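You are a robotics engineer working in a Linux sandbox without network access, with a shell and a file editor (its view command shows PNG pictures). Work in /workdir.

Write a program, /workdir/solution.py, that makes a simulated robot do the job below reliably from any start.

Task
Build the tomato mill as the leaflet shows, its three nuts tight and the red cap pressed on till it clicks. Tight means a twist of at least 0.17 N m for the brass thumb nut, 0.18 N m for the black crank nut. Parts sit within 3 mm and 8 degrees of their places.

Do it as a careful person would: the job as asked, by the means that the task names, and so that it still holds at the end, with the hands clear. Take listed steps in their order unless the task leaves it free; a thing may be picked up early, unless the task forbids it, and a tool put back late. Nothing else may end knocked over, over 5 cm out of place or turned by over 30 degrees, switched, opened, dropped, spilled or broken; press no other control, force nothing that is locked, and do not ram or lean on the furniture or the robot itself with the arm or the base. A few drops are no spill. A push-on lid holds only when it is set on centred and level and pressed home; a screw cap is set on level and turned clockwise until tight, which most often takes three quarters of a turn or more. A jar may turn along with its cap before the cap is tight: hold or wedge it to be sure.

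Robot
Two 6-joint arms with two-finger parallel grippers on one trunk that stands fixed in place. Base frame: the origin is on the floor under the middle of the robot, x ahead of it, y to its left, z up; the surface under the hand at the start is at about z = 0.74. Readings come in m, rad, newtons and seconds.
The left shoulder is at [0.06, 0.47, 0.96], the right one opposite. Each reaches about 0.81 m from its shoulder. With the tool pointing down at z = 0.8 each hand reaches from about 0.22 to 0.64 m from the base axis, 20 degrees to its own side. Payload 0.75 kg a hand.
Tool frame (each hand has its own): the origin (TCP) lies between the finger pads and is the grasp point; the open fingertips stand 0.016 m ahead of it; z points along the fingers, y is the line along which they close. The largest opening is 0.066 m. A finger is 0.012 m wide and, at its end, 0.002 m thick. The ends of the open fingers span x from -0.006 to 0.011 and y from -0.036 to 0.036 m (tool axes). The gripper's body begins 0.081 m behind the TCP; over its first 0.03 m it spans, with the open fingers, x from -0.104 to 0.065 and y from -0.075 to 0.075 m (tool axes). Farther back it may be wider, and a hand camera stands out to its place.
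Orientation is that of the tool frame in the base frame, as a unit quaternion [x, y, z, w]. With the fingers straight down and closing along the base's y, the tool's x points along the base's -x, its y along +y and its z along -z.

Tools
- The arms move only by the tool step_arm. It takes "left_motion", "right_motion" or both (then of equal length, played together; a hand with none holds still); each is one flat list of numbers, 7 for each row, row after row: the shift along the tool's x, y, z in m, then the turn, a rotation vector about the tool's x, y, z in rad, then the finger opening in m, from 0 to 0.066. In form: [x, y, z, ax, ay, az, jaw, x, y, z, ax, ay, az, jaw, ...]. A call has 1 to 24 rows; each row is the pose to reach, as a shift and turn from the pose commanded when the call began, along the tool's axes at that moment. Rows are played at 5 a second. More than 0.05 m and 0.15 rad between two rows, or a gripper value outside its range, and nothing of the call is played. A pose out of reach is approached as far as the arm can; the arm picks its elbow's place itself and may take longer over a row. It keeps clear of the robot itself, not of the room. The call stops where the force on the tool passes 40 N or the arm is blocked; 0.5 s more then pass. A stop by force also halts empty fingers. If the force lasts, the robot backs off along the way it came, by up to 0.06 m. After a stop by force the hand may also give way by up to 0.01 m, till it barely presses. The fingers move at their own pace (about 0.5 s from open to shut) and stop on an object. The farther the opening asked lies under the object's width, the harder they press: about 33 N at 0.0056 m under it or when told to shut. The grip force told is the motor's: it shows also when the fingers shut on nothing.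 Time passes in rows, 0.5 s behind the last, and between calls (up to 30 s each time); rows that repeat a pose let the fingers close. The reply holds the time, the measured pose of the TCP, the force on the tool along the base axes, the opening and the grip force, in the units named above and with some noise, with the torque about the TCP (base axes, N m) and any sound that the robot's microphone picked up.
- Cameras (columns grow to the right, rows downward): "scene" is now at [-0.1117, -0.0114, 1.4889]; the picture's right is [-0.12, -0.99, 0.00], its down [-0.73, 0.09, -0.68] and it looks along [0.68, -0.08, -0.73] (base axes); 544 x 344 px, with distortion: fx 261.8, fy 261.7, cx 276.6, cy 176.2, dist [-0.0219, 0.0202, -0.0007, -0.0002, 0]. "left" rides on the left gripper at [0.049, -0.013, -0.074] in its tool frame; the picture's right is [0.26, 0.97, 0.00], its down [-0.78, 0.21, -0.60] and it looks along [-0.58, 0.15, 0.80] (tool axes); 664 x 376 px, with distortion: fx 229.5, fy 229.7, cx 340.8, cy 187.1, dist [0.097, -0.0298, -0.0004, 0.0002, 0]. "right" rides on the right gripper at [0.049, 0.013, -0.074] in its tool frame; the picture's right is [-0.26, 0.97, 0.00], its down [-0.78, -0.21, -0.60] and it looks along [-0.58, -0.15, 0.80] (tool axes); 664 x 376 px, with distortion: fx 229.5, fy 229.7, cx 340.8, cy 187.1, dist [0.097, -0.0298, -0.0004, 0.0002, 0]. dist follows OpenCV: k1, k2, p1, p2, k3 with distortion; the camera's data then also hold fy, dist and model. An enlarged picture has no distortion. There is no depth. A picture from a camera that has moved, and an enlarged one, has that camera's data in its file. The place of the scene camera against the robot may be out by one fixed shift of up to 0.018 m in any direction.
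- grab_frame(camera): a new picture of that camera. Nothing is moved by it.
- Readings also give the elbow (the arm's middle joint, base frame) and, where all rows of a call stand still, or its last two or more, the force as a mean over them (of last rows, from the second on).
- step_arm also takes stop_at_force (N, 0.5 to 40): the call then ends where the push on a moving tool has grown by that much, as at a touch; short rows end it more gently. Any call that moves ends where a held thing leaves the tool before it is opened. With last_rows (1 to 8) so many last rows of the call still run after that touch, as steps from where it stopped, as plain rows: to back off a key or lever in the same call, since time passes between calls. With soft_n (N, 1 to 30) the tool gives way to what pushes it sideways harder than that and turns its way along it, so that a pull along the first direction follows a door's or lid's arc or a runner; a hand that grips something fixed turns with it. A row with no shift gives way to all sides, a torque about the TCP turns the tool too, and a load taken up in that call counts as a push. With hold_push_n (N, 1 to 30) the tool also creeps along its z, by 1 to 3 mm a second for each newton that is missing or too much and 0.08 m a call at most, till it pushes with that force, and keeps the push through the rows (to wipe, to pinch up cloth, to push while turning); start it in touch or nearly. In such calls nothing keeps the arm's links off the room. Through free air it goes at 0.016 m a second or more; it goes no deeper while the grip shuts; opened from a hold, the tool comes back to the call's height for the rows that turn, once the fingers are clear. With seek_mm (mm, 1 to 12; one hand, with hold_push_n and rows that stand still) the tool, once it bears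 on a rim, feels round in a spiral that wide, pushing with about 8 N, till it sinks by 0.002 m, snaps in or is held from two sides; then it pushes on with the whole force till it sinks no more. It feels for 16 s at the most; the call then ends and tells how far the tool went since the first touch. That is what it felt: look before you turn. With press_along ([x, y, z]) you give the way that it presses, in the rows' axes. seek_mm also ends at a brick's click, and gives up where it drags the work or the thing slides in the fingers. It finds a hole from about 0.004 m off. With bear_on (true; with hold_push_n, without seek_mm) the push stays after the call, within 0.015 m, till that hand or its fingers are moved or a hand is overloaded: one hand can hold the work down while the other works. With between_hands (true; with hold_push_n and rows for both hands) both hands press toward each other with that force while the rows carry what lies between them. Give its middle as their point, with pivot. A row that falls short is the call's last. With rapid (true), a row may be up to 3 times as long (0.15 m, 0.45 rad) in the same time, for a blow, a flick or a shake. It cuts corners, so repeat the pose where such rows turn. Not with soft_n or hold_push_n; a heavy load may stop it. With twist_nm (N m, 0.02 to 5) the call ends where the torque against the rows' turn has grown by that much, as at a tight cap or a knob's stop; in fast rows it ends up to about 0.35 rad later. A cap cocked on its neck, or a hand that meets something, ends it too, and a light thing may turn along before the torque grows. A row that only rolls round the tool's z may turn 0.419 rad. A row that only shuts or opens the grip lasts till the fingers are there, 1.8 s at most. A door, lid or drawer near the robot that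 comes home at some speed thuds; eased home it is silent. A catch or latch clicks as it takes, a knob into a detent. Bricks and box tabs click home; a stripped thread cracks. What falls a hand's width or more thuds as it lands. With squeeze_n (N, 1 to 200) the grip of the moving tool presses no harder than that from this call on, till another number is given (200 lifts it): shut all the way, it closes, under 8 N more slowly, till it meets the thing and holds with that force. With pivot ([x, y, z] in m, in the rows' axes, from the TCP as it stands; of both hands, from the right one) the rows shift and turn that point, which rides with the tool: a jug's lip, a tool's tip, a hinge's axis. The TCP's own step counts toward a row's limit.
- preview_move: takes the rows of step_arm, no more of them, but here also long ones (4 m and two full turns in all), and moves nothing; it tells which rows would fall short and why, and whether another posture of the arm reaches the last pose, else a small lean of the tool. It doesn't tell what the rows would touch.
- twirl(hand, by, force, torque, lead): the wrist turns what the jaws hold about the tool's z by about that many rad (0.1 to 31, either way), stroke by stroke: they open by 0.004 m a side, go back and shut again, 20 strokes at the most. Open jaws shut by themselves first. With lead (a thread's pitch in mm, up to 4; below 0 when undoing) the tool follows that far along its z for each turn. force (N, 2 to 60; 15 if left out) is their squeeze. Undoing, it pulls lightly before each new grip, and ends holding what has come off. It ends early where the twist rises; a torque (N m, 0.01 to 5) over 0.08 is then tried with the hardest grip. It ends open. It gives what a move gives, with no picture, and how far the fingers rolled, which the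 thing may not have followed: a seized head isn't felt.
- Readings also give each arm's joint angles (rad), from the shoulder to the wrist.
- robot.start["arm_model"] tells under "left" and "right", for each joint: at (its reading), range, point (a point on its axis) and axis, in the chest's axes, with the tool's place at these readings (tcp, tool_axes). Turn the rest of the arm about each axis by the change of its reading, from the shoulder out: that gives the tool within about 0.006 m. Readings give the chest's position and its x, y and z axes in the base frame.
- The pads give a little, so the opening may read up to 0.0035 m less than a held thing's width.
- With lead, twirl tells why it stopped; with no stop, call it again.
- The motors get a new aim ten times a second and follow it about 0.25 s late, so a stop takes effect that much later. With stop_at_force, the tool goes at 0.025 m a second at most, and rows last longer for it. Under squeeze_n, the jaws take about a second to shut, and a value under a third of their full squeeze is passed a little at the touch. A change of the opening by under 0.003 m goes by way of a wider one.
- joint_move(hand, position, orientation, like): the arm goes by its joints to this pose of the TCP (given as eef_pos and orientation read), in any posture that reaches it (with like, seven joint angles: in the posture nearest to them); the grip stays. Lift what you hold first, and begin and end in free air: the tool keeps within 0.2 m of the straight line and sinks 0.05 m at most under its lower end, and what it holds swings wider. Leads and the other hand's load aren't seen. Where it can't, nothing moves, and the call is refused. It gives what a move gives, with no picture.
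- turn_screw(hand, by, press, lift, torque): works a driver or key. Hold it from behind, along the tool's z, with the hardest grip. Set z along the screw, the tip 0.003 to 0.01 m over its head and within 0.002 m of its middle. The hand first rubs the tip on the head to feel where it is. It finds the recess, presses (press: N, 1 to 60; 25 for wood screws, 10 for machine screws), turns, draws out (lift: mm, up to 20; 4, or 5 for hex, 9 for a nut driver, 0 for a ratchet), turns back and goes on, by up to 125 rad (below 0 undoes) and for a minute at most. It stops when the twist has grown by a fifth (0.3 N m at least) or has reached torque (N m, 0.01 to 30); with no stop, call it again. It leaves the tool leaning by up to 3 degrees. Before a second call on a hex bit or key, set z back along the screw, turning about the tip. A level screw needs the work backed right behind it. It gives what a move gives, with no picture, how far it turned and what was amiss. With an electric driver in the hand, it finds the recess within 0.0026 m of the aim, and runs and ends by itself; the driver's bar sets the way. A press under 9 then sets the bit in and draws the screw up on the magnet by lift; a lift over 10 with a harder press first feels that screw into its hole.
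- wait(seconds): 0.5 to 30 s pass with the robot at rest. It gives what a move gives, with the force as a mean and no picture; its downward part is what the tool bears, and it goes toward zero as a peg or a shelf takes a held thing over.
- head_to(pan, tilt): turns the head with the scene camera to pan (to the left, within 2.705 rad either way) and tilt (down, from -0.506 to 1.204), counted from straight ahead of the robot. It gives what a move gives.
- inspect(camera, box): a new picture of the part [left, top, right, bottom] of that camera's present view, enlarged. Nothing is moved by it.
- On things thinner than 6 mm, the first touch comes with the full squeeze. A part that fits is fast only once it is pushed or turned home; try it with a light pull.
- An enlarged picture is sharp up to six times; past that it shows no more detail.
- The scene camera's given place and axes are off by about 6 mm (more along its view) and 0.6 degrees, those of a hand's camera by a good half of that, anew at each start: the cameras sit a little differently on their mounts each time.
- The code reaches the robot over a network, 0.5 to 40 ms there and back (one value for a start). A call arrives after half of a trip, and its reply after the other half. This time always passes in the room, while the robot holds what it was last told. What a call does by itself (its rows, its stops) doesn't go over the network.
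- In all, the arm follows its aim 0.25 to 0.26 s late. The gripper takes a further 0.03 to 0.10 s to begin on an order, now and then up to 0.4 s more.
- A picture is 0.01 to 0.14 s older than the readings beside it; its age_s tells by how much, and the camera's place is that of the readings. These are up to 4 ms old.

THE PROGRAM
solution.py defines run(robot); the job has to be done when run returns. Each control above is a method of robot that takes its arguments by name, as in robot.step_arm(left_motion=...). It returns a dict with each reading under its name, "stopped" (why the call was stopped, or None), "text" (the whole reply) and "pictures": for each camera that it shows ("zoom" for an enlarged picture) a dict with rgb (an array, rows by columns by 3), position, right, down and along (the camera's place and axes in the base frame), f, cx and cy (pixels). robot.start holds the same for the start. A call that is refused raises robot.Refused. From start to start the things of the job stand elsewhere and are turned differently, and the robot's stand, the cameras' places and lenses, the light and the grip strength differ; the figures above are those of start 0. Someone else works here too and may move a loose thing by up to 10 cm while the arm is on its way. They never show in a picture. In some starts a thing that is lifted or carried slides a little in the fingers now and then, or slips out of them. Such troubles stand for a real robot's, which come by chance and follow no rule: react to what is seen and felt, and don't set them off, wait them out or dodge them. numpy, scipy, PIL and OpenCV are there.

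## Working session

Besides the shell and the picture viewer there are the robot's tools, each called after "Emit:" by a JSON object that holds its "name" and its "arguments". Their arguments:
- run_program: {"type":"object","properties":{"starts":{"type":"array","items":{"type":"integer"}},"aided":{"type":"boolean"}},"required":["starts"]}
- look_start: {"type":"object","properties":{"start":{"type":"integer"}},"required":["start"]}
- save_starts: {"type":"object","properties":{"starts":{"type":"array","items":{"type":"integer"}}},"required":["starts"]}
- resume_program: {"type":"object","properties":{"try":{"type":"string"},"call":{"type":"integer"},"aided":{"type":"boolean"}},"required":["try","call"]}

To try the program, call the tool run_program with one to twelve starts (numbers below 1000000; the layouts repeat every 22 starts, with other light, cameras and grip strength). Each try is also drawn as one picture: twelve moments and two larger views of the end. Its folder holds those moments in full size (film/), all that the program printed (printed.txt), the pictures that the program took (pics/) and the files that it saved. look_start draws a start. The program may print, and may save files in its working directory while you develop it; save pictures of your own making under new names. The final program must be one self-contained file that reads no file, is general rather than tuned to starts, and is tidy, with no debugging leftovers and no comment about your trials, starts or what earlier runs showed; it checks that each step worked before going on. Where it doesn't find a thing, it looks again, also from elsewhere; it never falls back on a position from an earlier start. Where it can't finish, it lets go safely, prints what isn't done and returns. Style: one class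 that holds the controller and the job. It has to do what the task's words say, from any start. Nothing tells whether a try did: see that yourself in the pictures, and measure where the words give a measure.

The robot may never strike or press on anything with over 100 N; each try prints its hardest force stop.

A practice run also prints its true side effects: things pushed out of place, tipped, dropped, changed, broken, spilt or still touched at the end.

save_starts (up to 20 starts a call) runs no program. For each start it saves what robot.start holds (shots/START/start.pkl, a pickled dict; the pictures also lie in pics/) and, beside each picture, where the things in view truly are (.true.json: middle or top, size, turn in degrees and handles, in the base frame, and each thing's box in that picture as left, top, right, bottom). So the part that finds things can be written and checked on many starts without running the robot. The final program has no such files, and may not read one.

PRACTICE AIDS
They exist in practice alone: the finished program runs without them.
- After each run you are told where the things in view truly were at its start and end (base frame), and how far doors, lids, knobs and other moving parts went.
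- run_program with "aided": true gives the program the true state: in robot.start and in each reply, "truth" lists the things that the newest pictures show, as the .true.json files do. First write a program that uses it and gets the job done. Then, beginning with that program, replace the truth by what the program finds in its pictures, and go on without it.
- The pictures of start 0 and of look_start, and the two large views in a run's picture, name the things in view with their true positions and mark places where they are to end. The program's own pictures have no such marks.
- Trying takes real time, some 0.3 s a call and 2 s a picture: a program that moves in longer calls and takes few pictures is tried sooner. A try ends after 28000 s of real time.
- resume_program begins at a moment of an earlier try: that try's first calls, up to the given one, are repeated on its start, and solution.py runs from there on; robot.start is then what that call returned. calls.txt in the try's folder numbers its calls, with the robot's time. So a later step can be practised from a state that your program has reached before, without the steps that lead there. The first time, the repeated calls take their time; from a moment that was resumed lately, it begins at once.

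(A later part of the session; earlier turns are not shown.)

```bash
cd /workdir; cat src/j_move.py
```

```text
    # ------------------------------------------------------------ moving

    def drive_terms(self, hand, q, way, push=np.zeros(3)):
        loads = self.loads(hand, q, push)
        return np.c_[loads, np.ones(6), way * (1 + 0.36 * np.abs(loads))]

    def aim_for(self, hand, q, way, push=np.zeros(3)):
        """The aim that brings the joints to the readings q: it lies beyond by the sag and the friction."""
        return q + (self.drive_terms(hand, q, way, push) * self.arms[hand].drive).sum(axis=1)

    def send(self, hand, aims, **options):
        """Plays one row for each aim of the joints."""
        arm = self.arms[hand]
        for i in range(0, len(aims), 24):
            back = inv(forward(hand, arm.aim))
            steps = [back @ forward(hand, aim) for aim in aims[i:i + 24]]
            rows = [float(value) for T in steps for value in (*T[:3, 3], *rotvec(T[:3, :3]), arm.jaw)]
            try:
                reply = self.read(self.robot.step_arm(**{hand + '_motion': rows}, **options))
            except self.robot.Refused as refusal:
                raise Trouble('the %s arm refused to move: %s' % (hand, refusal))
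            arm.aim = arm.q if reply['stopped'] else aims[i:i + 24][-1]
            if reply['stopped']:
                break
        return reply

    def lead(self, hand, aims, free=False):
        """Goes through aims in rows that are short enough. In free air a flick of the roll frees the wrist at the end."""
        rows = [self.arms[hand].aim]
        for aim in aims + ([aims[-1] - FLICK, aims[-1] + FLICK, aims[-1]] if free else []):
            step = twist(forward(hand, rows[-1]), forward(hand, aim))
            rows += list(np.linspace(rows[-1], aim, int(max(norm(step[:3]) / 0.046, norm(step[3:]) / 0.14)) + 2)[1:])
        return self.send(hand, rows[1:])

    def play(self, hand, path, free=True):
        """Leads a hand through a list of joint readings."""
        arm = self.arms[hand]
        first, steps = arm.q, np.diff([arm.q] + path, axis=0)
        ways = np.sign(steps) * (np.abs(steps) > 2e-4)
        reply = self.lead(hand, [self.aim_for(hand, q, way) for q, way in zip(path, ways)], free)
        if free and not reply['stopped'] and arm.force[2] < BEARING:
            self.learn_drive(hand, ways[-1], np.abs(arm.q - first) < 4e-4)
        return reply

    def learn_drive(self, hand, way, stuck):
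        """Refines the sag and friction of the wrist and of each moved joint from how far they lie short of their aim."""
        arm = self.arms[hand]
        terms, lag = self.drive_terms(hand, arm.q, way), arm.aim - arm.q + way * stuck * ~WRIST * 1.5e-3
        for j in np.flatnonzero(WRIST | (way != 0)):
            doubt = arm.drive_doubt[j] + DRIVE_DRIFT
            gain = doubt @ terms[j] / (terms[j] @ doubt @ terms[j] + DRIVE_NOISE ** 2)
            arm.drive[j] += gain * np.clip(lag[j] - terms[j] @ arm.drive[j], -0.008, 0.008)
            arm.drive_doubt[j] = doubt - np.outer(gain, terms[j] @ doubt)
        arm.drive[:, 2] = np.clip(arm.drive[:, 2], 0, 0.012)

    def renew_aim(self, hand):
        """Sets the robot's command to the aim again; a touch or a limit may have shifted it unnoticed."""
        aim = self.arms[hand].aim
        T = forward(hand, aim)
        with suppress(self.robot.Refused):
            self.read(self.robot.joint_move(hand=hand, position=T[:3, 3].tolist(), like=np.insert(aim, 2, 0).tolist(),
                                            orientation=Rotation.from_matrix(T[:3, :3]).as_quat().tolist()))

    def in_steps(self, hand, corners, pace):
        """Joint readings along straight joint moves between corners, with the tool at most pace apart."""
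        path = []
        for a, b in zip(corners, corners[1:]):
            T = [forward(hand, q) for q in np.linspace(a, b, 4)]
            steps = np.array([twist(A, B) for A, B in zip(T, T[1:])])
            path += list(np.linspace(a, b, int(3 * max(norm(steps[:, :3]).max() / pace,
                                                       norm(steps[:, 3:]).max() / 0.13)) + 2)[1:])
        return path

    def unhindered(self, hand, reply):
        if reply['stopped']:
            raise Trouble('the %s arm was stopped: %s' % (hand, reply['stopped']))
        return reply

    def run_through(self, hand, path, free=True):
        """Plays a path that should meet nothing."""
        return self.unhindered(hand, self.play(hand, path, free))

    def follow(self, hand, corners):
        self.run_through(hand, self.in_steps(hand, corners, 0.025 if self.arms[hand].held else 0.04), False)
        self.renew_aim(hand)

    def reachable(self, hand, T):
        q = self.joints(hand, T)
        if q is None:
            raise Trouble('the %s arm cannot reach %s' % (hand, T[:3, 3].round(3)))
        return q

    def travel(self, hand, goal):
        """Takes the tool to a pose by a planned way, with the other arm out of the way."""
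        self.follow(hand, self.route(hand, self.reachable(hand, goal)))

    def park(self, hand):
        if np.abs(self.arms[hand].q - PARKED).max() > 0.1:
            self.follow(hand, self.route(hand, PARKED))

    def post_camera(self, hand, part, focus, least_dip):
        self.set_jaw(hand, OPEN)
        self.follow(hand, self.route(hand, self.choose_lookout(hand, part, focus, least_dip)))

    def line(self, hand, goal, pace):
        """Joint readings that lead the tool straight to a pose."""
        start = self.tool(hand)
        way = twist(start, goal)
        count = int(max(norm(way[:3]) / pace, norm(way[3:]) / 0.08)) + 1
        return [self.reachable(hand, nudged(start, way * (i + 1) / count)) for i in range(count)]

    def glide(self, hand, goal, pace=0.01, free=True):
        return self.run_through(hand, self.line(hand, goal, pace), free)

    def loosen(self, hand):
        """Rocks every joint a little, which teaches the controller their friction."""
        for sign in (1, 1, -1, -1, 1, -1):
            self.play(hand, [self.arms[hand].q + sign * 0.012 * np.array([1, 1, -1, 1, 1, 1])])

    def miss(self, hand, goal, points):
        """How far the tool is off a goal, in units of the finest steps, and how the joints change that.

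        It is counted at points given in the tool's frame, and as a turn."""
        T = self.tool(hand)
        A = np.vstack([lever(T[:3, 3], p)[:3] / FINE[:3, None] / len(points) ** 0.5 for p in apply(T, points)]
                      + [np.eye(6)[3:] / FINE[3:, None]])
        return A @ twist(T, goal), A @ jacobian(hand, self.arms[hand].q + self.arms[hand].error[:6])

    def correction(self, hand, goal, points):
        """Joint readings nearer to a goal; small errors are left to the wrist, which sticks the least."""
        miss, J = self.miss(hand, goal, points)
        options = []
        for large in product((0, 1), repeat=3):
            used = J * [*large, 1, 1, 1]
            step = np.linalg.solve(used.T @ used + 400 * np.eye(6), used.T @ miss)
            options.append((norm(miss - used @ step) ** 2 + 2.5 * sum(large), self.arms[hand].q + step))
        return min(options, key=lambda option: option[0])[1]

    def settle(self, hand, goal, slack, points=(PADS,), free=True):
        """Brings the tool to a nearby pose, within slack times the finest steps it can make."""
        for tries in range(7):
            if np.abs(self.miss(hand, goal, points)[0]).max() < slack:
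                return
            if free and self.arms[hand].force[2] > BEARING:
                goal = shift(MM * Z) @ goal
            if free and tries == 3:
                self.renew_aim(hand)
            self.run_through(hand, [self.correction(hand, goal, points)], free)

    def steer(self, hand, goals, points, step=np.zeros(6), free=False):
        """The aims of the large joints go on by a step, and the wrist leads the tool through nearby goals."""
        arm, aims = self.arms[hand], []
        last, gain = arm.q, 0.7 if len(goals) == 1 else 1.0
        for goal in goals:
            miss, J = self.miss(hand, goal, points)
            turn = np.linalg.solve(J[:, 3:].T @ J[:, 3:] + 400 * np.eye(3), J[:, 3:].T @ miss)
            q = arm.q + step + np.r_[0, 0, 0, gain * turn]
            aims.append(np.where(WRIST, self.aim_for(hand, q, np.clip((q - last) / 0.002, -1, 1)), arm.aim + step))
            last = q
        self.unhindered(hand, self.lead(hand, aims, free))
        if free:
            self.learn_drive(hand, np.zeros(6), False)

    def relax(self, hand):
        """Takes the push out of an arm."""
        self.play(hand, [self.arms[hand].q], False)
        self.renew_aim(hand)

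    def roll(self, hand, to, jaw, pace=0.41, **options):
        """Sets the fingers, then turns only the last joint, clockwise as the angle rises."""
        arm = self.arms[hand]
        arm.jaw, to = jaw, SIDE[hand] * to
        rolls = np.linspace(arm.aim[5], to, int(abs(to - arm.aim[5]) / pace) + 2)
        return self.send(hand, [np.r_[arm.aim[:5], roll] for roll in rolls], **options)

    def set_jaw(self, hand, opening):
        self.arms[hand].jaw = float(np.clip(opening, 0, OPEN))
        return self.send(hand, [self.arms[hand].aim])
```

```bash
cd /workdir; cat src/k_hands.py
```

```text
    # ------------------------------------------------------------ taking and placing

    def take_hold(self, part, hand, grasp):
        """Closes a hand on a part, looking at it on the way."""
        arm = self.arms[hand]
        self.set_jaw(hand, grasp.opening)
        self.travel(hand, backed(part.pose @ grasp.pose))
        expected = part.pose
        if not self.observe(self.close_up(hand, part, 0.025), part, [0] + [TABLE_SLIP] * (not part.mounted)):
            raise Astray(part, 'is not where it was')
        if norm(twist(expected, part.pose)[:3]) > 0.008:
            raise Trouble('the %s lies a little elsewhere' % part.name)
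        self.observe_all(self.snap(hand))
        self.glide(hand, backed(part.pose @ grasp.pose, 0.02))
        if not self.look_at(hand, part):
            raise Astray(part, 'is not where it was')
        self.settle(hand, backed(part.pose @ grasp.pose, 0.012), 4)
        self.glide(hand, part.pose @ grasp.pose, 0.004)
        self.settle(hand, part.pose @ grasp.pose, 2.5)
        self.set_jaw(hand, 0)
        if not grasp.width - 0.005 < arm.opening < grasp.width + 0.004:
            raise Astray(part, 'is not between the fingers')

    def pick(self, part, hand, grasp):
        """Takes a part and lifts it."""
        arm = self.arms[hand]
        self.park(OTHER[hand])
        self.take_hold(part, hand, grasp)
        # Closing centres the part between the pads and turns a flat one along them.
        part.source, lift = part.pose, SEATS[part.name].clear * MM if part.mounted else LIFT
        seen, planned = inv(self.tool(hand)) @ part.pose, inv(grasp.pose)
        move = twist(planned @ shift(apply(grasp.pose, PADS)), seen @ shift(apply(grasp.pose, PADS)))
        part.hand, part.in_hand, part.mounted = hand, nudged(planned, move * [1, 0, 1, 0, 1, 0], PADS), False
        arm.held = part
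        self.forget(part.slot, HELD_DOUBTS[0])
        if part.kind == 'hopper':
            # Its own hand's camera sees the round rim alone, not how far round the tabs are.
            axis = part.in_hand[:3, 2]
            turn = np.radians(3) * np.r_[np.cross(axis, PADS - part.in_hand[:3, 3]), axis]
            self.covariance[part.slot, part.slot] += np.outer(turn, turn)
        self.glide(hand, shift(lift * Z) @ self.tool(hand), 0.006)
        self.look_at_held(hand)

    def haul(self, hand, by):
        """Slides what the hand has hold of over the table, bearing some of its weight; gives the way it has come."""
        arm, start, width = self.arms[hand], self.tool(hand), self.arms[hand].opening
        come, pull = np.zeros(3), 4.0
        for _ in range(30):
            way = unit(by - come)
            q = self.joints(hand, shift(come + 0.008 * way) @ start)
            if q is None or (by - come) @ unit(by) < 0.005 or pull > 24 or arm.opening < width - 0.003:
                break
            aim = self.aim_for(hand, q, np.sign(q - arm.q), pull * way + min(6 + 0.5 * pull, 14) * Z)
            aim[0] = np.clip(aim[0], arm.q[0] - WAIST_LEAD, arm.q[0] + WAIST_LEAD)
            self.lead(hand, list(np.linspace(arm.aim, aim, 3)[1:]))
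            last, come = come, (self.tool(hand) - start)[:3, 3] * [1, 1, 0]
            pull += np.interp((come - last) @ way, (0.003, 0.008, 0.02), (2, 0, -2))
        self.relax(hand)
        return (self.tool(hand) - start)[:3, 3] * [1, 1, 0]

    def let_go(self, hand, opening):
        arm = self.arms[hand]
        arm.held.hand, arm.held = None, None
        self.set_jaw(hand, opening)

    def withdraw(self, hand):
        self.glide(hand, backed(self.tool(hand)), 0.007)

    def look_at_held(self, hand):
        """Measures how the part sits in the fingers; gives the picture."""
        part = self.arms[hand].held
        picture = self.close_up(hand, part)
        if not self.observe(picture, part, HELD_DOUBTS):
            raise Trouble('the %s does not show in the fingers' % part.name)
        return picture

    def holding(self, hand, T):
        """The tool's pose that gives its part the pose T."""
        return T @ inv(self.arms[hand].held.in_hand)

    def put_down(self, hand, target, opening):
        """Sets the held part down on the table."""
        part = self.arms[hand].held
        self.travel(hand, self.holding(hand, shift(LIFT * Z) @ target))
        self.look_at_held(hand)
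        self.glide(hand, self.holding(hand, shift(0.003 * Z) @ target), 0.006)
        self.glide(hand, self.holding(hand, shift(-0.0025 * Z) @ target), 0.002, free=False)
        self.let_go(hand, opening)
        self.lay(part, part.pose, 2)
        self.withdraw(hand)
        if not self.look_at(hand, part):
            raise Astray(part, 'did not stay where it was put')

    def seat(self, part):
        """The pose in which a part belongs in the mill."""
        seat = SEATS[part.name]
        support = self.parts[seat.support].pose
        if seat.support == 'crank':
            return support @ shift(np.array(seat.place) * MM)
        yaw, along = heading(support[:3, 0]), heading(self.parts['stand'].pose[:3, 0])
        yaw = {'rotor': along, 'crank': along + wrap(yaw - along, np.pi / 2)}.get(part.kind, yaw)
        return pose(rot_z(yaw), support[:3, 3] + rot_z(yaw) @ np.array(seat.place) * MM)

    def look_at_seat(self, hand):
        """Measures the held part and the mill beneath it from both hands, and a large part from the head too."""
        part = self.arms[hand].held
        self.observe_mill(self.look_at_held(hand))
        for camera in ['scene'] * (KINDS[part.kind].radius > 0.05) + [OTHER[hand]]:
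            picture = self.close_up(camera, part, 0.02)
            self.observe_mill(picture)
            self.observe(picture, part, [0] + HELD_DOUBTS[1:2])

    def height(self, part):
        """How far the highest of a part's mating points is above its place."""
        points = np.array(SEATS[part.name].points) * MM
        return (apply(part.pose, points) - points)[:, 2].max() - self.seat(part)[2, 3]

    def mating(self, part):
        """A held part's mating points in the tool's frame."""
        return apply(part.in_hand, np.array(SEATS[part.name].points) * MM)

    def offset(self, hand, goal):
        """How far the worst of the held part's mating points lies to the side of its way in."""
        points = self.mating(self.arms[hand].held)
        return norm((apply(goal(0), points) - apply(self.tool(hand), points))[:, :2]).max()

    def approach(self, hand, turn):
        """Carries the held part over the mill and posts the other hand's camera; gives its goal by height."""
        part, other, stand = self.arms[hand].held, OTHER[hand], self.parts['stand']

        def goal(height, aside=np.zeros(3), yaw=0.0):
            return self.holding(hand, shift(aside) @ self.seat(part) @ turn @ spin(yaw) @ shift(height * Z))

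        seat, kind = SEATS[part.name], KINDS[part.kind]
        self.travel(hand, goal(seat.clear * MM))
        outcomes = [self.observe_mill(self.head_view())]
        focus = apply(self.seat(part), ((seat.entry + seat.points[0][2] / 2) * MM + kind.height / 2 - 0.02) * Z)
        self.post_camera(other, part, focus, 0.5 if kind.radius > 0.05 else 0.3)
        outcomes.append(self.observe_mill(self.snap(other, apply(stand.pose, 0.11 * Z), 0.13)))
        outcomes.append(self.observe_mill(self.snap(hand)))
        if not any(any(outcome.values()) for outcome in outcomes):
            raise Astray(stand, 'is not where it was')
        self.look_at_seat(hand)
        return goal

    def hover(self, hand, goal):
        """Brings the held part just over its seat, looks once more, and sets the shoulder going downward."""
        arm = self.arms[hand]
        height = (SEATS[arm.held.name].entry + 7) * MM
        self.glide(hand, goal(height), 0.005)
        self.look_at_seat(hand)
        self.settle(hand, goal(height), 2.5, self.mating(arm.held))
        level = (arm.held.pose - self.seat(arm.held))[2, 3]
        slack = (self.aim_for(hand, arm.q, SHOULDER) - arm.aim) @ SHOULDER
        for step in max(slack, 0.004), 0.004:
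            self.steer(hand, [goal(level)], self.mating(arm.held), step * SHOULDER, True)

    def feel_round(self, hand, goal, radius):
        """Lets the held part circle and turn a little on what it bears on."""
        part = self.arms[hand].held
        level, turn = (part.pose - self.seat(part))[2, 3], {'hopper': 6, 'bridge': 6, 'crank': 30}.get(part.kind, 0)
        sizes = radius * np.r_[np.linspace(0.3, 1, 12), 1, 1, 1, 0.7, 0.3, 0]
        self.steer(hand, [goal(level, size * rot_z(0.85 * i)[0], turn * size * np.sin(1.3 * i))
                          for i, size in enumerate(sizes)], self.mating(part))

    def sink(self, hand, goal):
        """Lowers the held part till it bears, and feels round as long as that is short of its place."""
        arm = self.arms[hand]
        part, seat, free = arm.held, SEATS[arm.held.name], arm.force[2]
        aimed, felt_at, felt, waited = (part.pose - self.seat(part))[2, 3], np.inf, 0, 0
        while True:
            level, points = (part.pose - self.seat(part))[2, 3], self.mating(part)
            bearing = arm.force[2] - free > TOUCH and level - aimed > 0.003 or level - aimed > LEAD
            felt = felt if felt_at - level < 0.0015 else 0
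            if level < -0.003 or bearing and (level < seat.floor * MM or felt == 3):
                return
            if bearing:
                felt_at, felt = level, felt + 1
                self.feel_round(hand, goal, (1.1 + felt) * MM)
                continue
            wait = -0.5 < level / MM - seat.entry < 3.5 and self.offset(hand, goal) > 0.6 * MM and waited < 5
            J = jacobian(hand, arm.q + arm.error[:6])
            if level / MM > seat.entry - 3:
                # The shoulder alone lowers the part almost straight, whenever it breaks free.
                drop = 0 if wait else 1.5 * MM
                step = SHOULDER * -drop / (lever(self.tool(hand)[:3, 3], part.pose[:3, 3]) @ J)[2, 1]
            else:
                drop = 3 * MM if level / MM > seat.floor + 2 else 2 * MM
                step = np.linalg.solve(J, -drop * np.eye(6)[2])
            aimed, waited = aimed - drop, waited + wait
            self.steer(hand, [goal(level)], points, step, level / MM > seat.entry + 0.5)

    def insert(self, hand, goal):
        """Lowers the held part into its place, till the cameras see it there."""
        part = self.arms[hand].held
        seat = SEATS[part.name]
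        for tries in range(4):
            self.hover(hand, goal)
            for _ in range(2):
                self.sink(hand, goal)
                self.jostle()
                self.look_at_seat(hand)
                height, aside = self.height(part) / MM, self.offset(hand, goal) / MM
                if height < seat.floor + 0.5 and aside < seat.aside + 0.4 * tries:
                    return
                self.relax(hand)
                if height > seat.entry - 3 or aside > min(seat.aside, 3):
                    break
            self.glide(hand, shift(max(seat.entry + 3 - height, 0) * MM * Z) @ self.tool(hand), 0.005)
        raise Trouble('the %s does not go into its place' % part.name)

    def release(self, hand, opening, height=0.0):
        """Lets go of a part that has gone into its place, or onto its thread at some height."""
        part = self.arms[hand].held
        self.relax(hand)
        self.let_go(hand, opening)
        seat = self.seat(part)
        part.pose, part.mounted = seat @ shift(height * Z) @ spin(heading(part.pose[:3, 0]) - heading(seat[:3, 0])), True
        self.tie(part, self.parts[SEATS[part.name].support], SEAT_DOUBT + spread(2, 2, 0, 0, 0, 0) * (part.kind == 'bowl'))

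    def sits(self, part):
        """Whether the cameras show a part in its place."""
        views = [self.close_up(camera, part, 0.02) for camera in ('scene', *SIDE)]
        seen = [self.observe_mill(picture)[part.name] for picture in views]
        if seen.count(True) <= seen.count(False):
            if not any([self.observe(picture, part, [0, LOOSE_DOUBT]) for picture in views]):
                raise Astray(part, 'does not show in its place')
        seat, place = SEATS[part.name], self.seat(part)
        points = np.array(seat.points) * MM
        aside = min(norm((apply(part.pose, points) - apply(place @ turn, points))[:, :2]).max() for turn in spins(np.pi))
        return aside < min(seat.aside + 0.8, 5) * MM and self.height(part) < 0.003 and angle(part.pose[:3, 2], Z) < 0.12

    def over_nut(self, hand, part):
        """The tool's pose round a nut, pointing straight down and rolled as it is."""
        R = self.tool(hand)[:3, :3]
        return pose(rot(np.cross(R[:, 2], -Z)) @ R, part.pose[:3, 3] + NUT_GRASP * Z)

    def start_nut(self, hand, rolls):
        """Gives the held nut its first turn under a light push and lets go of it on its thread."""
        part = self.arms[hand].held
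        self.roll(hand, rolls[1], 0, twist_nm=0.15)
        self.jostle()
        self.look_at_seat(hand)
        if self.height(part) > SEATS[part.name].floor * MM:
            raise Trouble('the %s does not take its thread' % part.name)
        self.release(hand, NUT_OPENING, self.height(part))

    def tighten(self, hand, limit):
        """Turns a nut in small steps, till it bears the twist wanted or the fingers begin to roll off it.

        Gives the greatest twist that it has borne."""
        arm = self.arms[hand]
        roll, borne = SIDE[hand] * arm.aim[5] + 0.1, 0.0
        self.roll(hand, roll, NUT_OPENING)
        friction = arm.twist
        self.roll(hand, roll, 0)
        start, width = self.tool(hand), arm.opening
        for roll in np.arange(roll + 0.12, limit + 0.12, 0.12)[:16]:
            self.unhindered(hand, self.roll(hand, roll, 0))
            borne = max(borne, arm.twist - friction)
            if borne > TIGHT or norm((self.tool(hand) - start)[:2, 3]) > 0.003 or arm.opening < width - 0.0015:
                break
        return borne

    def screw(self, part, hand, rolls):
        """Runs a nut down its thread in strokes between two rolls, and tightens it."""
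        arm, snug, borne = self.arms[hand], self.height(part) < 0, [0.0]
        for _ in range(int(80 / np.ptp(rolls)) + 6):
            self.roll(hand, rolls[0], NUT_OPENING)
            if not self.observe(self.close_up(hand, part), part, THREAD_DOUBTS):
                raise Astray(part, 'does not show on its thread')
            self.settle(hand, self.over_nut(hand, part), 2.5)
            start = SIDE[hand] * arm.q[5]
            if snug:
                borne.append(self.tighten(hand, rolls[1]))
                snug = borne[-1] > 0.07
            else:
                pace = 0.41 if self.height(part) > 0.0018 else 0.2
                if self.roll(hand, rolls[1], 0, pace, twist_nm=0.08)['stopped']:
                    self.relax(hand)
                    snug = True
            part.pose = shift(-Z * PITCH * (SIDE[hand] * arm.q[5] - start) / (2 * np.pi)) @ part.pose
            # Fingers that roll off early still prove the twist, if they have reached it twice.
            if borne[-1] > TIGHT or sorted(borne)[-2:][0] > 0.8 * TIGHT:
                self.set_jaw(hand, NUT_OPENING)
                self.jostle()
                return
        raise Trouble('the %s does not get tight' % part.name)

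    def press(self, hand):
        """Pushes the held cap down harder and harder till it snaps on."""
        arm = self.arms[hand]
        q, free, way = arm.q, arm.force[2], np.sign(-jacobian(hand, arm.q)[2].round(1))
        for push in range(6, 45, 3):
            if self.sound == 'snap' or arm.force[2] - free > 25:
                break
            self.unhindered(hand, self.send(hand, [self.aim_for(hand, q, way, -push * Z)]))
        self.jostle()
        if self.sound != 'snap':
            raise Trouble('the cap does not click')
```

```bash
cd /workdir; cat src/m_job.py; cat dev/wrap.py
```

```text
    # ------------------------------------------------------------ the job

    def move_aside(self, part, site):
        """Moves a part to a better place on the table, if there is a way to."""
        _, plan, spot = self.choose_spot(part, site)
        if plan:
            part.visited.append(part.pose[:3, 3])
            self.pick(part, plan.hand, plan.grasp)
            self.put_down(plan.hand, spot, plan.grasp.opening)
        return plan is not None

    def drag_stand(self, site):
        """Pulls the stand some way toward a site by one of its posts."""
        stand = self.parts['stand']
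        hand, grasp, by = self.choose_drag(site)
        self.park(OTHER[hand])
        self.take_hold(stand, hand, grasp)
        post = apply(stand.pose @ grasp.pose, PADS)
        moved = self.haul(hand, by)
        self.set_jaw(hand, grasp.opening)
        # The far post stays about where it was.
        lever_arm = 2 * (post - stand.pose[:3, 3])
        turn = wrap(heading(lever_arm + moved) - heading(lever_arm))
        last = stand.pose
        self.lay(stand, nudged(last, np.r_[moved, 0, 0, turn], post), 8)
        self.follow_stand(last)
        self.withdraw(hand)
        if not self.observe(self.snap(hand), stand):
            raise Astray(stand, 'is not where it was pulled to')

    def handy(self, part, site):
        plan = self.mounting(part, part.pose, site)
        return plan is not None and plan.cost < 8

    def share_out(self, site):
        """Settles who turns the black nut; the crank will point to the other hand. Gives the site so turned."""
        stand, (one, two) = self.parts['stand'], (part for part in self.parts.values() if part.kind == 'brass')
        self.worker = min(SIDE, key=lambda hand: max(norm((site[:3, 3] - shoulder(hand))[:2]), 0.54)
                          + 0.001 * norm(self.parts['black nut'].pose[:3, 3] - shoulder(hand)))
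        if site[1, 0] * SIDE[self.worker] < 0:
            site, stand.pose = site @ spin(np.pi), stand.pose @ spin(np.pi)
        # Each stud gets the brass nut that lies nearer to its side.
        if (one.pose - two.pose)[1, 3] * site[1, 0] < 0:
            one.pose, two.pose, one.slot, two.slot = two.pose, one.pose, two.slot, one.slot
        return site

    def make_room(self, site):
        """Moves aside what lies in the stand's way to a site, or could not be mounted from where it lies."""
        loose = self.loose()
        for _ in range(3):
            loose = [part for part in loose if self.in_the_way(part, site) or not self.handy(part, site)]
            for part in sorted(loose, key=lambda part: not self.in_the_way(part, site)):
                if len(part.visited) < 3:
                    self.move_aside(part, site)

    def lay_out(self):
        """Brings the stand within the arms' reach, and each part to where it can be mounted from."""
        stand = self.parts['stand']
        site = self.share_out(self.choose_site())
        for drags in range(10):
            off = max(norm((stand.pose - site) @ [s * STUD * MM, 0, 0, 1]) for s in (1, -1))
            if workability(stand.pose) > 0.002 and off < 0.02 + 0.01 * drags:
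                self.make_room(self.share_out(stand.pose))
                stand.mounted = True
                return
            if not drags or any(self.in_the_way(part, site) for part in self.loose()):
                self.make_room(site)
            self.drag_stand(site)
        raise Trouble('the stand does not come within reach')

    def fetch(self, part):
        """Takes a part in a grasp that it can be mounted with, by way of the table if need be."""
        site = self.parts['stand'].pose
        for moves in range(5):
            plan = self.mounting(part, part.pose, site)
            if plan and (plan.cost < 10 or moves):
                self.pick(part, plan.hand, plan.grasp)
                return plan
            beside = [other for other in self.loose()
                      if norm(self.middle(other) - self.middle(part)) < KINDS[other.kind].radius + 0.17]
            beside.sort(key=lambda other: norm(self.middle(other) - self.middle(part)))
            if not any(self.move_aside(other, site) for other in beside):
                break
        raise Trouble('there is no way to bring the %s to the mill' % part.name)

    def fit_nut(self, part):
        """Screws on a nut, or goes on with that; against the black one the other hand holds the crank by its pin."""
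        crank = self.parts['crank']
        if not part.mounted:
            part.fitter = self.fetch(part).hand
        hand, other = part.fitter, OTHER[part.fitter]
        place = self.seat(part)[:3, 3] + NUT_GRASP * Z
        q = self.reachable(hand, pointing(hand, place))
        hold, rolls = self.choose_hold(hand, q) if part.kind == 'black' else (None, ROLLS[[0, -1]])
        first = pointing(hand, place, roll=SIDE[hand] * (rolls[0] + 0.15))
        if part.mounted:
            self.park(other)
            self.set_jaw(hand, NUT_OPENING)
            self.travel(hand, backed(first))
            self.observe_mill(self.snap(hand))
            self.glide(hand, self.over_nut(hand, part), 0.005)
        else:
            self.insert(hand, self.approach(hand, spin(heading((inv(self.seat(part)) @ first @ part.in_hand)[:3, 0]))))
        if hold:
            self.take_hold(crank, other, hold)
        steady = self.tool(other)
        if not part.mounted:
            self.start_nut(hand, rolls)
        self.screw(part, hand, rolls)
        if hold:
            self.settle(other, steady, 4, free=False)
            self.set_jaw(other, hold.opening)
            self.withdraw(other)
            self.move_group([crank], np.zeros(6), spread(0.3, 0.3, 0.5, 1, 1.5, 2))
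        self.withdraw(hand)

    def mount(self, part):
        """Puts a part into its place and makes sure that it is there."""
        if not self.parts['stand'].mounted:
            self.lay_out()
        if part.kind in ('brass', 'black'):
            self.fit_nut(part)
        else:
            plan = self.fetch(part)
            goal, self.sound = self.approach(plan.hand, plan.turn), ''
            self.insert(plan.hand, goal)
            if part.kind == 'cap':
                self.press(plan.hand)
            self.release(plan.hand, plan.grasp.opening)
            self.withdraw(plan.hand)
        if not self.sits(part):
            raise Trouble('the %s does not sit in its place' % part.name)
        self.undone.remove(part.name)

    def crank_angle(self):
        return wrap(heading(self.parts['crank'].pose[:3, 0]) - heading(self.parts['stand'].pose[:3, 0]), np.pi)

    def turn_crank(self, angles):
        """Leads the crank by its grip through some angles against the bridge."""
        grip, hub = self.parts['grip'], self.parts['crank'].pose[:3, 3]
        goal = nudged(grip.pose, np.r_[0, 0, 0, 0, 0, angles[0] - self.crank_angle()], hub)
        plan = self.transfer(grip, grip.pose, goal @ spins(0), grasps('grip'), self.obstacles(grip))
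        if plan is None:
            raise Trouble('no hand can turn the crank')
        hand = plan.hand
        self.take_hold(grip, hand, plan.grasp)
        first, start, pin = self.crank_angle(), self.tool(hand), self.middle(grip)
        for wanted in angles:
            goal = shift((rot_z(wanted - first) - np.eye(3)) @ (pin - hub)) @ start
            self.glide(hand, goal, 0.003, False)
            self.settle(hand, goal, 4, free=False)
        turned = wrap(heading(apply(self.tool(hand) @ inv(start), pin) - hub) - heading(pin - hub))
        self.relax(hand)
        self.set_jaw(hand, plan.grasp.opening)
        self.move_group(self.built(*CRANKED), np.r_[0, 0, 0, 0, 0, turned], CRANK_TURN / 10)
        self.withdraw(hand)
        self.observe_mill(self.snap(hand))

    def align_crank(self):
        """Lays the crank along the bridge. Going a little beyond first takes the rotor back, which the nut has turned."""
        for tries in range(5):
            for hand in SIDE:
                self.park(hand)
            self.observe_mill(self.head_view())
            now = self.crank_angle()
            if tries and abs(now - 0.2 * CRANK_PLAY) < 0.06:
                return self.undone.remove('last turn of the crank')
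            self.turn_crank(np.clip(np.array([1, 0.2]) * CRANK_PLAY, now - 0.4, now + 0.4))
        raise Trouble('the crank does not come to lie along the bridge')

    def stand_up(self, part):
        """Stands a fallen part up again, a quarter turn at a time."""
        for _ in range(5):
            plan, goal = self.choose_turn(part)
            self.pick(part, plan.hand, plan.grasp)
            self.put_down(plan.hand, goal, plan.grasp.opening)
            if not self.examine(part):
                raise Trouble('the %s has rolled away' % part.name)
            if part.pose[2, 2] > 0.9:
                return
        raise Trouble('the %s does not stay upright' % part.name)

    def back_off(self, hand):
        """Brings a hand into free air; what it still carries goes back onto the table."""
        arm = self.arms[hand]
        part = arm.held
        if np.abs(arm.q - PARKED).max() < 0.1:
            return
        self.relax(hand)
        if part and arm.opening > 0.001:
            if norm((part.pose - self.seat(part))[:2, 3]) < 0.02 and self.parts[SEATS[part.name].support].mounted:
                rise = SEATS[part.name].clear * MM - self.height(part)
                self.glide(hand, shift(max(rise, 0) * Z) @ self.tool(hand), 0.005)
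            self.park(OTHER[hand])
            self.put_down(hand, self.choose_rest(hand), arm.opening + 0.012)
        else:
            if part:
                part.hand, part.pose, arm.held = None, None, None
            self.set_jaw(hand, arm.opening + 0.015 * (arm.jaw == 0))
            if self.clearance(hand, [arm.q], arm.opening, self.obstacles())[0] < 0.03:
                self.withdraw(hand)

    def get_clear(self):
        for hand in sorted(SIDE, key=lambda hand: bool(self.arms[hand].held)):
            self.back_off(hand)
        if self.parts['stand'].mounted:
            self.observe_mill(self.head_view())

    def put_in_order(self, astray):
        """Looks for what is lost, and stands up what has fallen over."""
        for part in self.parts.values():
            if part.pose is None or part is astray:
                self.regain(part)
        for part in self.loose():
            if part.pose[2, 2] < 0.9:
                self.stand_up(part)

    def persist(self, step, *args):
        """Does a step; after a trouble the hands get clear, things are put in order, and the step begins anew."""
        astray, times = None, 0
        for attempt in range(8):
            try:
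                if attempt:
                    self.get_clear()
                # What is missed on the mill gets a second look before the table is searched for it.
                self.put_in_order(astray if astray and (times > 1 or not astray.mounted) else None)
                return step(*args)
            except Trouble as trouble:
                print('Trouble:', trouble)
                last, part = trouble, getattr(trouble, 'part', None)
                astray, times = part, times + 1 if part is astray else 1
        raise last

    def build(self):
        self.survey()
        self.persist(self.lay_out)
        for name in SEATS:
            self.persist(self.mount, self.parts[name])
        self.persist(self.align_crank)

    def leave(self):
        """Gets both hands empty and clear of the work."""
        for hand in sorted(SIDE, key=lambda hand: bool(self.arms[hand].held)):
            with suppress(Trouble):
                self.back_off(hand)
                self.park(hand)


def run(robot):
    builder = MillBuilder(robot)
    try:
        builder.build()
    except Trouble as trouble:
        print('Giving up:', trouble)
    builder.leave()
    print('Not done: ' + ', '.join(builder.undone) if builder.undone else 'The mill is built.')
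"""Development wrapper: traces, overlays, checkpoints."""
import sys,pickle,time,functools,traceback,os,glob
sys.path.insert(0,'/workdir/dev')
from data import *
class Proxy:
    def __init__(s,robot,n=0): s.r=robot; s.n=n; s.start=robot.start; s.Refused=robot.Refused; s.clock=0; s.last=None; s.truth={}; s.heard=None
    def __getattr__(s,name):
        f=getattr(s.r,name)
        def call(**k):
            s.n+=1; r=f(**k); s.last=r; s.clock=r.get('clock',s.clock)
            if r.get('truth'): s.truth=r['truth']
            if s.heard: s.heard(name,k,r)
            return r
        return call
def fmt(x):
    if isinstance(x,SimpleNamespace): return getattr(x,'name',getattr(x,'camera','ns'))
    if isinstance(x,np.ndarray): return str((x[:3,3]*1000).round(1)) if x.shape==(4,4) else str(x.round(3)) if x.size<8 else 'arr'
    if isinstance(x,Grasp): return 'G(tilt %.2f)'%x.tilt
    if isinstance(x,Transfer): return 'T(%.1f %s %s)'%(x.cost,x.hand,fmt(x.grasp))
    if isinstance(x,float): return '%.4f'%x
    if callable(x) or isinstance(x,(list,tuple)): return '.'
    return str(x)
def mmdeg(x): return np.r_[x[:3]*1000,np.degrees(x[3:])].round(1)
TRACED='survey lay_out move_aside drag_stand fetch mount pick put_down approach insert regain screw start_nut press back_off align_crank examine stand_up turn_crank'.split()
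SAVED='survey lay_out fetch mount'.split()
class Dev(MillBuilder):
    overlays=True; verbose=True
    def setup(s):
        s.trace=[]; s.out=open('log.txt','a'); s.depth=0; s.quiet=False; s.robot.heard=s.heard; os.makedirs('ov',exist_ok=True)
    def renew_aim(s,hand):
        n=s.robot.n; q=s.arms[hand].q; last=s.robot.last; super().renew_aim(hand); d=(s.arms[hand].q-q)*1000
        if s.robot.last is last: s.log('SYNC refused')
        elif np.abs(d).max()>12: s.log('sync',d.round())
    def heard(s,name,k,r):
        if name=='inspect': return
        extra=[l for l in r['text'].split('\n') if l and not l.startswith(('left','right','chest','head','clock','truth','stops so'))]
        if r.get('stopped') or extra: s.log('!',' / '.join(extra)[:300],[a for a in r if not a.startswith(('left','right','chest','head','clock','truth','stop','text','pictures'))])
        s.trace.append((s.robot.n,{a:b for a,b in k.items() if 'motion' not in a},{h:s.arms[h].aim for h in SIDE},{a:b for a,b in r.items() if a not in('text','pictures','truth')}))
    def log(s,*a): print('%4d %6.1f'%(s.robot.n,s.robot.clock),'  '*s.depth+' '.join(str(x) for x in a),file=s.out,flush=True)
    def save(s,label,**extra):
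        d={k:v for k,v in vars(s).items() if k not in('robot','out','lenses','pending','trace')}
        d['lenses']={c:{k:v for k,v in L.items()} for c,L in s.lenses.items()}
        pickle.dump((d,extra),open('ck_%04d_%s.pkl'%(s.robot.n,label.replace(' ','_')),'wb'))
    def flush(s):
        p=getattr(s,'pending',None); s.pending=None
        if p and s.overlays and not s.quiet and p.tried:
            s.placed(p); im=cv2.resize(p.rgb[:,:,::-1],None,fx=1.5,fy=1.5,interpolation=cv2.INTER_CUBIC)
            for part,ok in p.tried:
                if part.pose is not None: draw(p,[(part.shape,part.pose)],s.screens_for(p,part),scale=1.5,im=im,pixels=6,colour=((0,255,255) if part.hand else (255,255,0)) if ok else (0,0,255))
            cv2.imwrite('ov/%04d_%s.jpg'%(p.n,p.camera),im,[cv2.IMWRITE_JPEG_QUALITY,88])
            s.log('see',p.camera[0],'; '.join(p.notes))
    def snap(s,*a):
        s.flush(); p=super().snap(*a); p.tried=[]; p.notes=[]; p.n=s.robot.n; s.pending=p; return p
    def read(s,reply):
        s.flush(); return super().read(reply)
    def absorb(s,H,prior,found):
        s.found=found; super().absorb(H,prior,found)
    def observe(s,picture,part,*a):
        s.found=None; old=mill.match; got=[]
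        def spy(*a,**k): got.append(old(*a,**k)); return got[-1]
        mill.match=spy
        try: r=super().observe(picture,part,*a)
        finally: mill.match=old
        if got and not s.quiet:
            f=s.found or max(got,key=lambda g:g.share); picture.tried.append((part,r)); mv=mmdeg(f.move)
            picture.notes.append('%s%s%s %.2f/%d %s'%('' if r else 'NO ',part.kind,'*%d'%[g is f for g in got].index(True) if len(got)>1 else '',f.share,f.count,' '.join('%g'%v for v in mv) if np.abs(mv).max()>0.75 else ''))
        return r
    def settle(s,hand,goal,slack,points=(PADS,),free=True):
        n=s.robot.n; r=super().settle(hand,goal,slack,points,free); T=s.tool(hand)
        s.log('settle',s.robot.n-n,mmdeg(np.r_[np.mean(apply(T,points)-apply(goal,points),axis=0),twist(goal,T)[3:]])); return r
    def survey(s):
        s.quiet=True; super().survey(); s.quiet=False
    def offs(s,p):
        T=p.pose; G=s.seat(p); return 'off %s tilt %.1f yaw %.1f'%(((T-G)[:3,3]*1000).round(1),np.degrees(angle(T[:3,2],Z)),np.degrees(wrap(heading(T[:3,0])-heading(G[:3,0]),np.pi/2)))
    def sits(s,p):
        r=super().sits(p); s.flush(); s.log('SITS' if r else 'NOT SITS',p.name,s.offs(p)); return r
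    def roll(s,hand,to,jaw,*a,**k):
        q=s.arms[hand].q[5]; r=super().roll(hand,to,jaw,*a,**k); A=s.arms[hand]
        if getattr(s,'tight',None) is not None: s.tight.append('%.2f|%.1f|%.1f'%(A.twist,A.opening*1000,norm((s.tool(hand)-s.tight0)[:2,3])*1000))
        elif jaw==0: s.log('roll %.2f'%(SIDE[hand]*(A.q[5]-q)),k,'twist %.2f'%A.twist,s.state(hand),[s.offs(p) for p in s.parts.values() if p.kind in('brass','black') and p.mounted and norm((p.pose-s.tool(hand))[:3,3])<0.04])
        return r
    def tighten(s,hand,limit):
        s.tight=[]; s.tight0=s.tool(hand)
        try: r=super().tighten(hand,limit)
        finally: s.log('TIGHTEN',' '.join(s.tight)); s.tight=None
        s.log('borne %.2f'%r); return r
    def haul(s,hand,by):
        s.hauling=[s.tool(hand)]; r=super().haul(hand,by); s.log('HAUL',hand,(by*1000).round(),' '.join(s.hauling[1:])); s.hauling=None; return r
    def move_group(s,parts,move,doubt):
        if np.any(move): s.log('GROUP',parts[0].name,mmdeg(move))
        super().move_group(parts,move,doubt)
    def send(s,hand,aims,**k):
        r=super().send(hand,aims,**k)
        A=s.arms[hand]
        if getattr(s,'pressing',0): s.log(s.state(hand))
        if getattr(s,'hauling',0): s.hauling.append('%.0f,%.0f,%.0f|%.0f|%.0f,%.0f'%(*((s.tool(hand)-s.hauling[0])[:3,3]*1000),(A.aim-A.q)[0]*1000,norm(A.force[:2]),A.force[2]))
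        return r
    def press(s,hand):
        s.pressing=1
        try: return super().press(hand)
        finally: s.pressing=0
    def state(s,hand):
        a=s.arms[hand]; t=''
        if a.held and a.held.name in SEATS and s.parts[SEATS[a.held.name].support].mounted: t=s.offs(a.held)
        return t+' F %s w %.1f'%(a.force.round(1),a.opening*1000)
    def steer(s,hand,goals,points,step=np.zeros(6),free=False):
        r=super().steer(hand,goals,points,step,free); p=s.arms[hand].held
        if p: T=p.pose; G=s.seat(p); s.trail=getattr(s,'trail',[])+['%s%.1f,%.1f,%.1f|%.0f'%('W' if len(goals)>1 else 'v' if step.any() else '',*((T-G)[:3,3]*1000),s.arms[hand].force[2])]
        return r
    def sink(s,hand,*a,**k):
        s.trail=['sink '+s.state(hand)+' ::']
        try: super().sink(hand,*a,**k)
        finally: s.log(' '.join(s.trail),'::',s.state(hand))
    def look_at_seat(s,hand):
        super().look_at_seat(hand); s.flush(); s.log('seen',s.state(hand))
    def examine(s,part):
        old=mill.locate; got=[]
        def spy(picture,name,point,rest):
            f=old(picture,name,point,rest); got.append(f); s.lastpic=(picture,name,point); return f
        mill.locate=spy
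        try: r=super().examine(part)
        finally: mill.locate=old
        p,name,point=s.lastpic; pickle.dump((dict(rgb=p.rgb,f=p.f,centre=p.centre,eye=p.eye,screens=p.screens),name,point),open('ex_%04d.pkl'%s.robot.n,'wb'))
        s.log('EXAMINED',part.name,['%.2f/%d a%.2f'%(f.fit.share,f.fit.count,f.score) if f.fit else None for f in got],None if part.pose is None else part.pose[2,:3].round(1)); return r
    def finish(s):
        s.flush(); pickle.dump(s.trace,open('trace.pkl','wb')); s.log('END cpu %.0f'%time.process_time())
def traced(name):
    f=getattr(Dev,name,None)
    if f is None: return
    def g(s,*a,**k):
        s.flush(); s.log(name,*[fmt(x) for x in a if name not in('sink','feel_round') or isinstance(x,float)]); s.depth+=1; t=time.process_time()
        try: r=f(s,*a,**k)
        except Trouble as e:
            if not getattr(e,'told',0): s.log('TROUBLE',type(e).__name__,e); e.told=1
            raise
        finally: s.flush(); s.depth-=1
        if r is not None and not isinstance(r,np.ndarray): s.log('->',fmt(r))
        if name in SAVED: s._pic=None; s.save(name+''.join('_'+x.name for x in a if isinstance(x,SimpleNamespace)),result=r if isinstance(r,Transfer) else None,args=[x for x in a if isinstance(x,(str,np.ndarray))])
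        return r
    setattr(Dev,name,g)
for n in TRACED: traced(n)
def begin(robot,ck=None):
    if ck:
        f=glob.glob('/workdir/runs/'+ck+'*')[-1]; d,extra=pickle.load(open(f,'rb')); m=Dev.__new__(Dev); vars(m).update(d); m.robot=Proxy(robot,int(f.split('ck_')[1][:4])); m.extra=extra
        for p in m.parts.values(): p.shape=SHAPES[p.kind]; vars(p).setdefault('hand',None)
    else: m=Dev(Proxy(robot))
    m.setup(); return m
```

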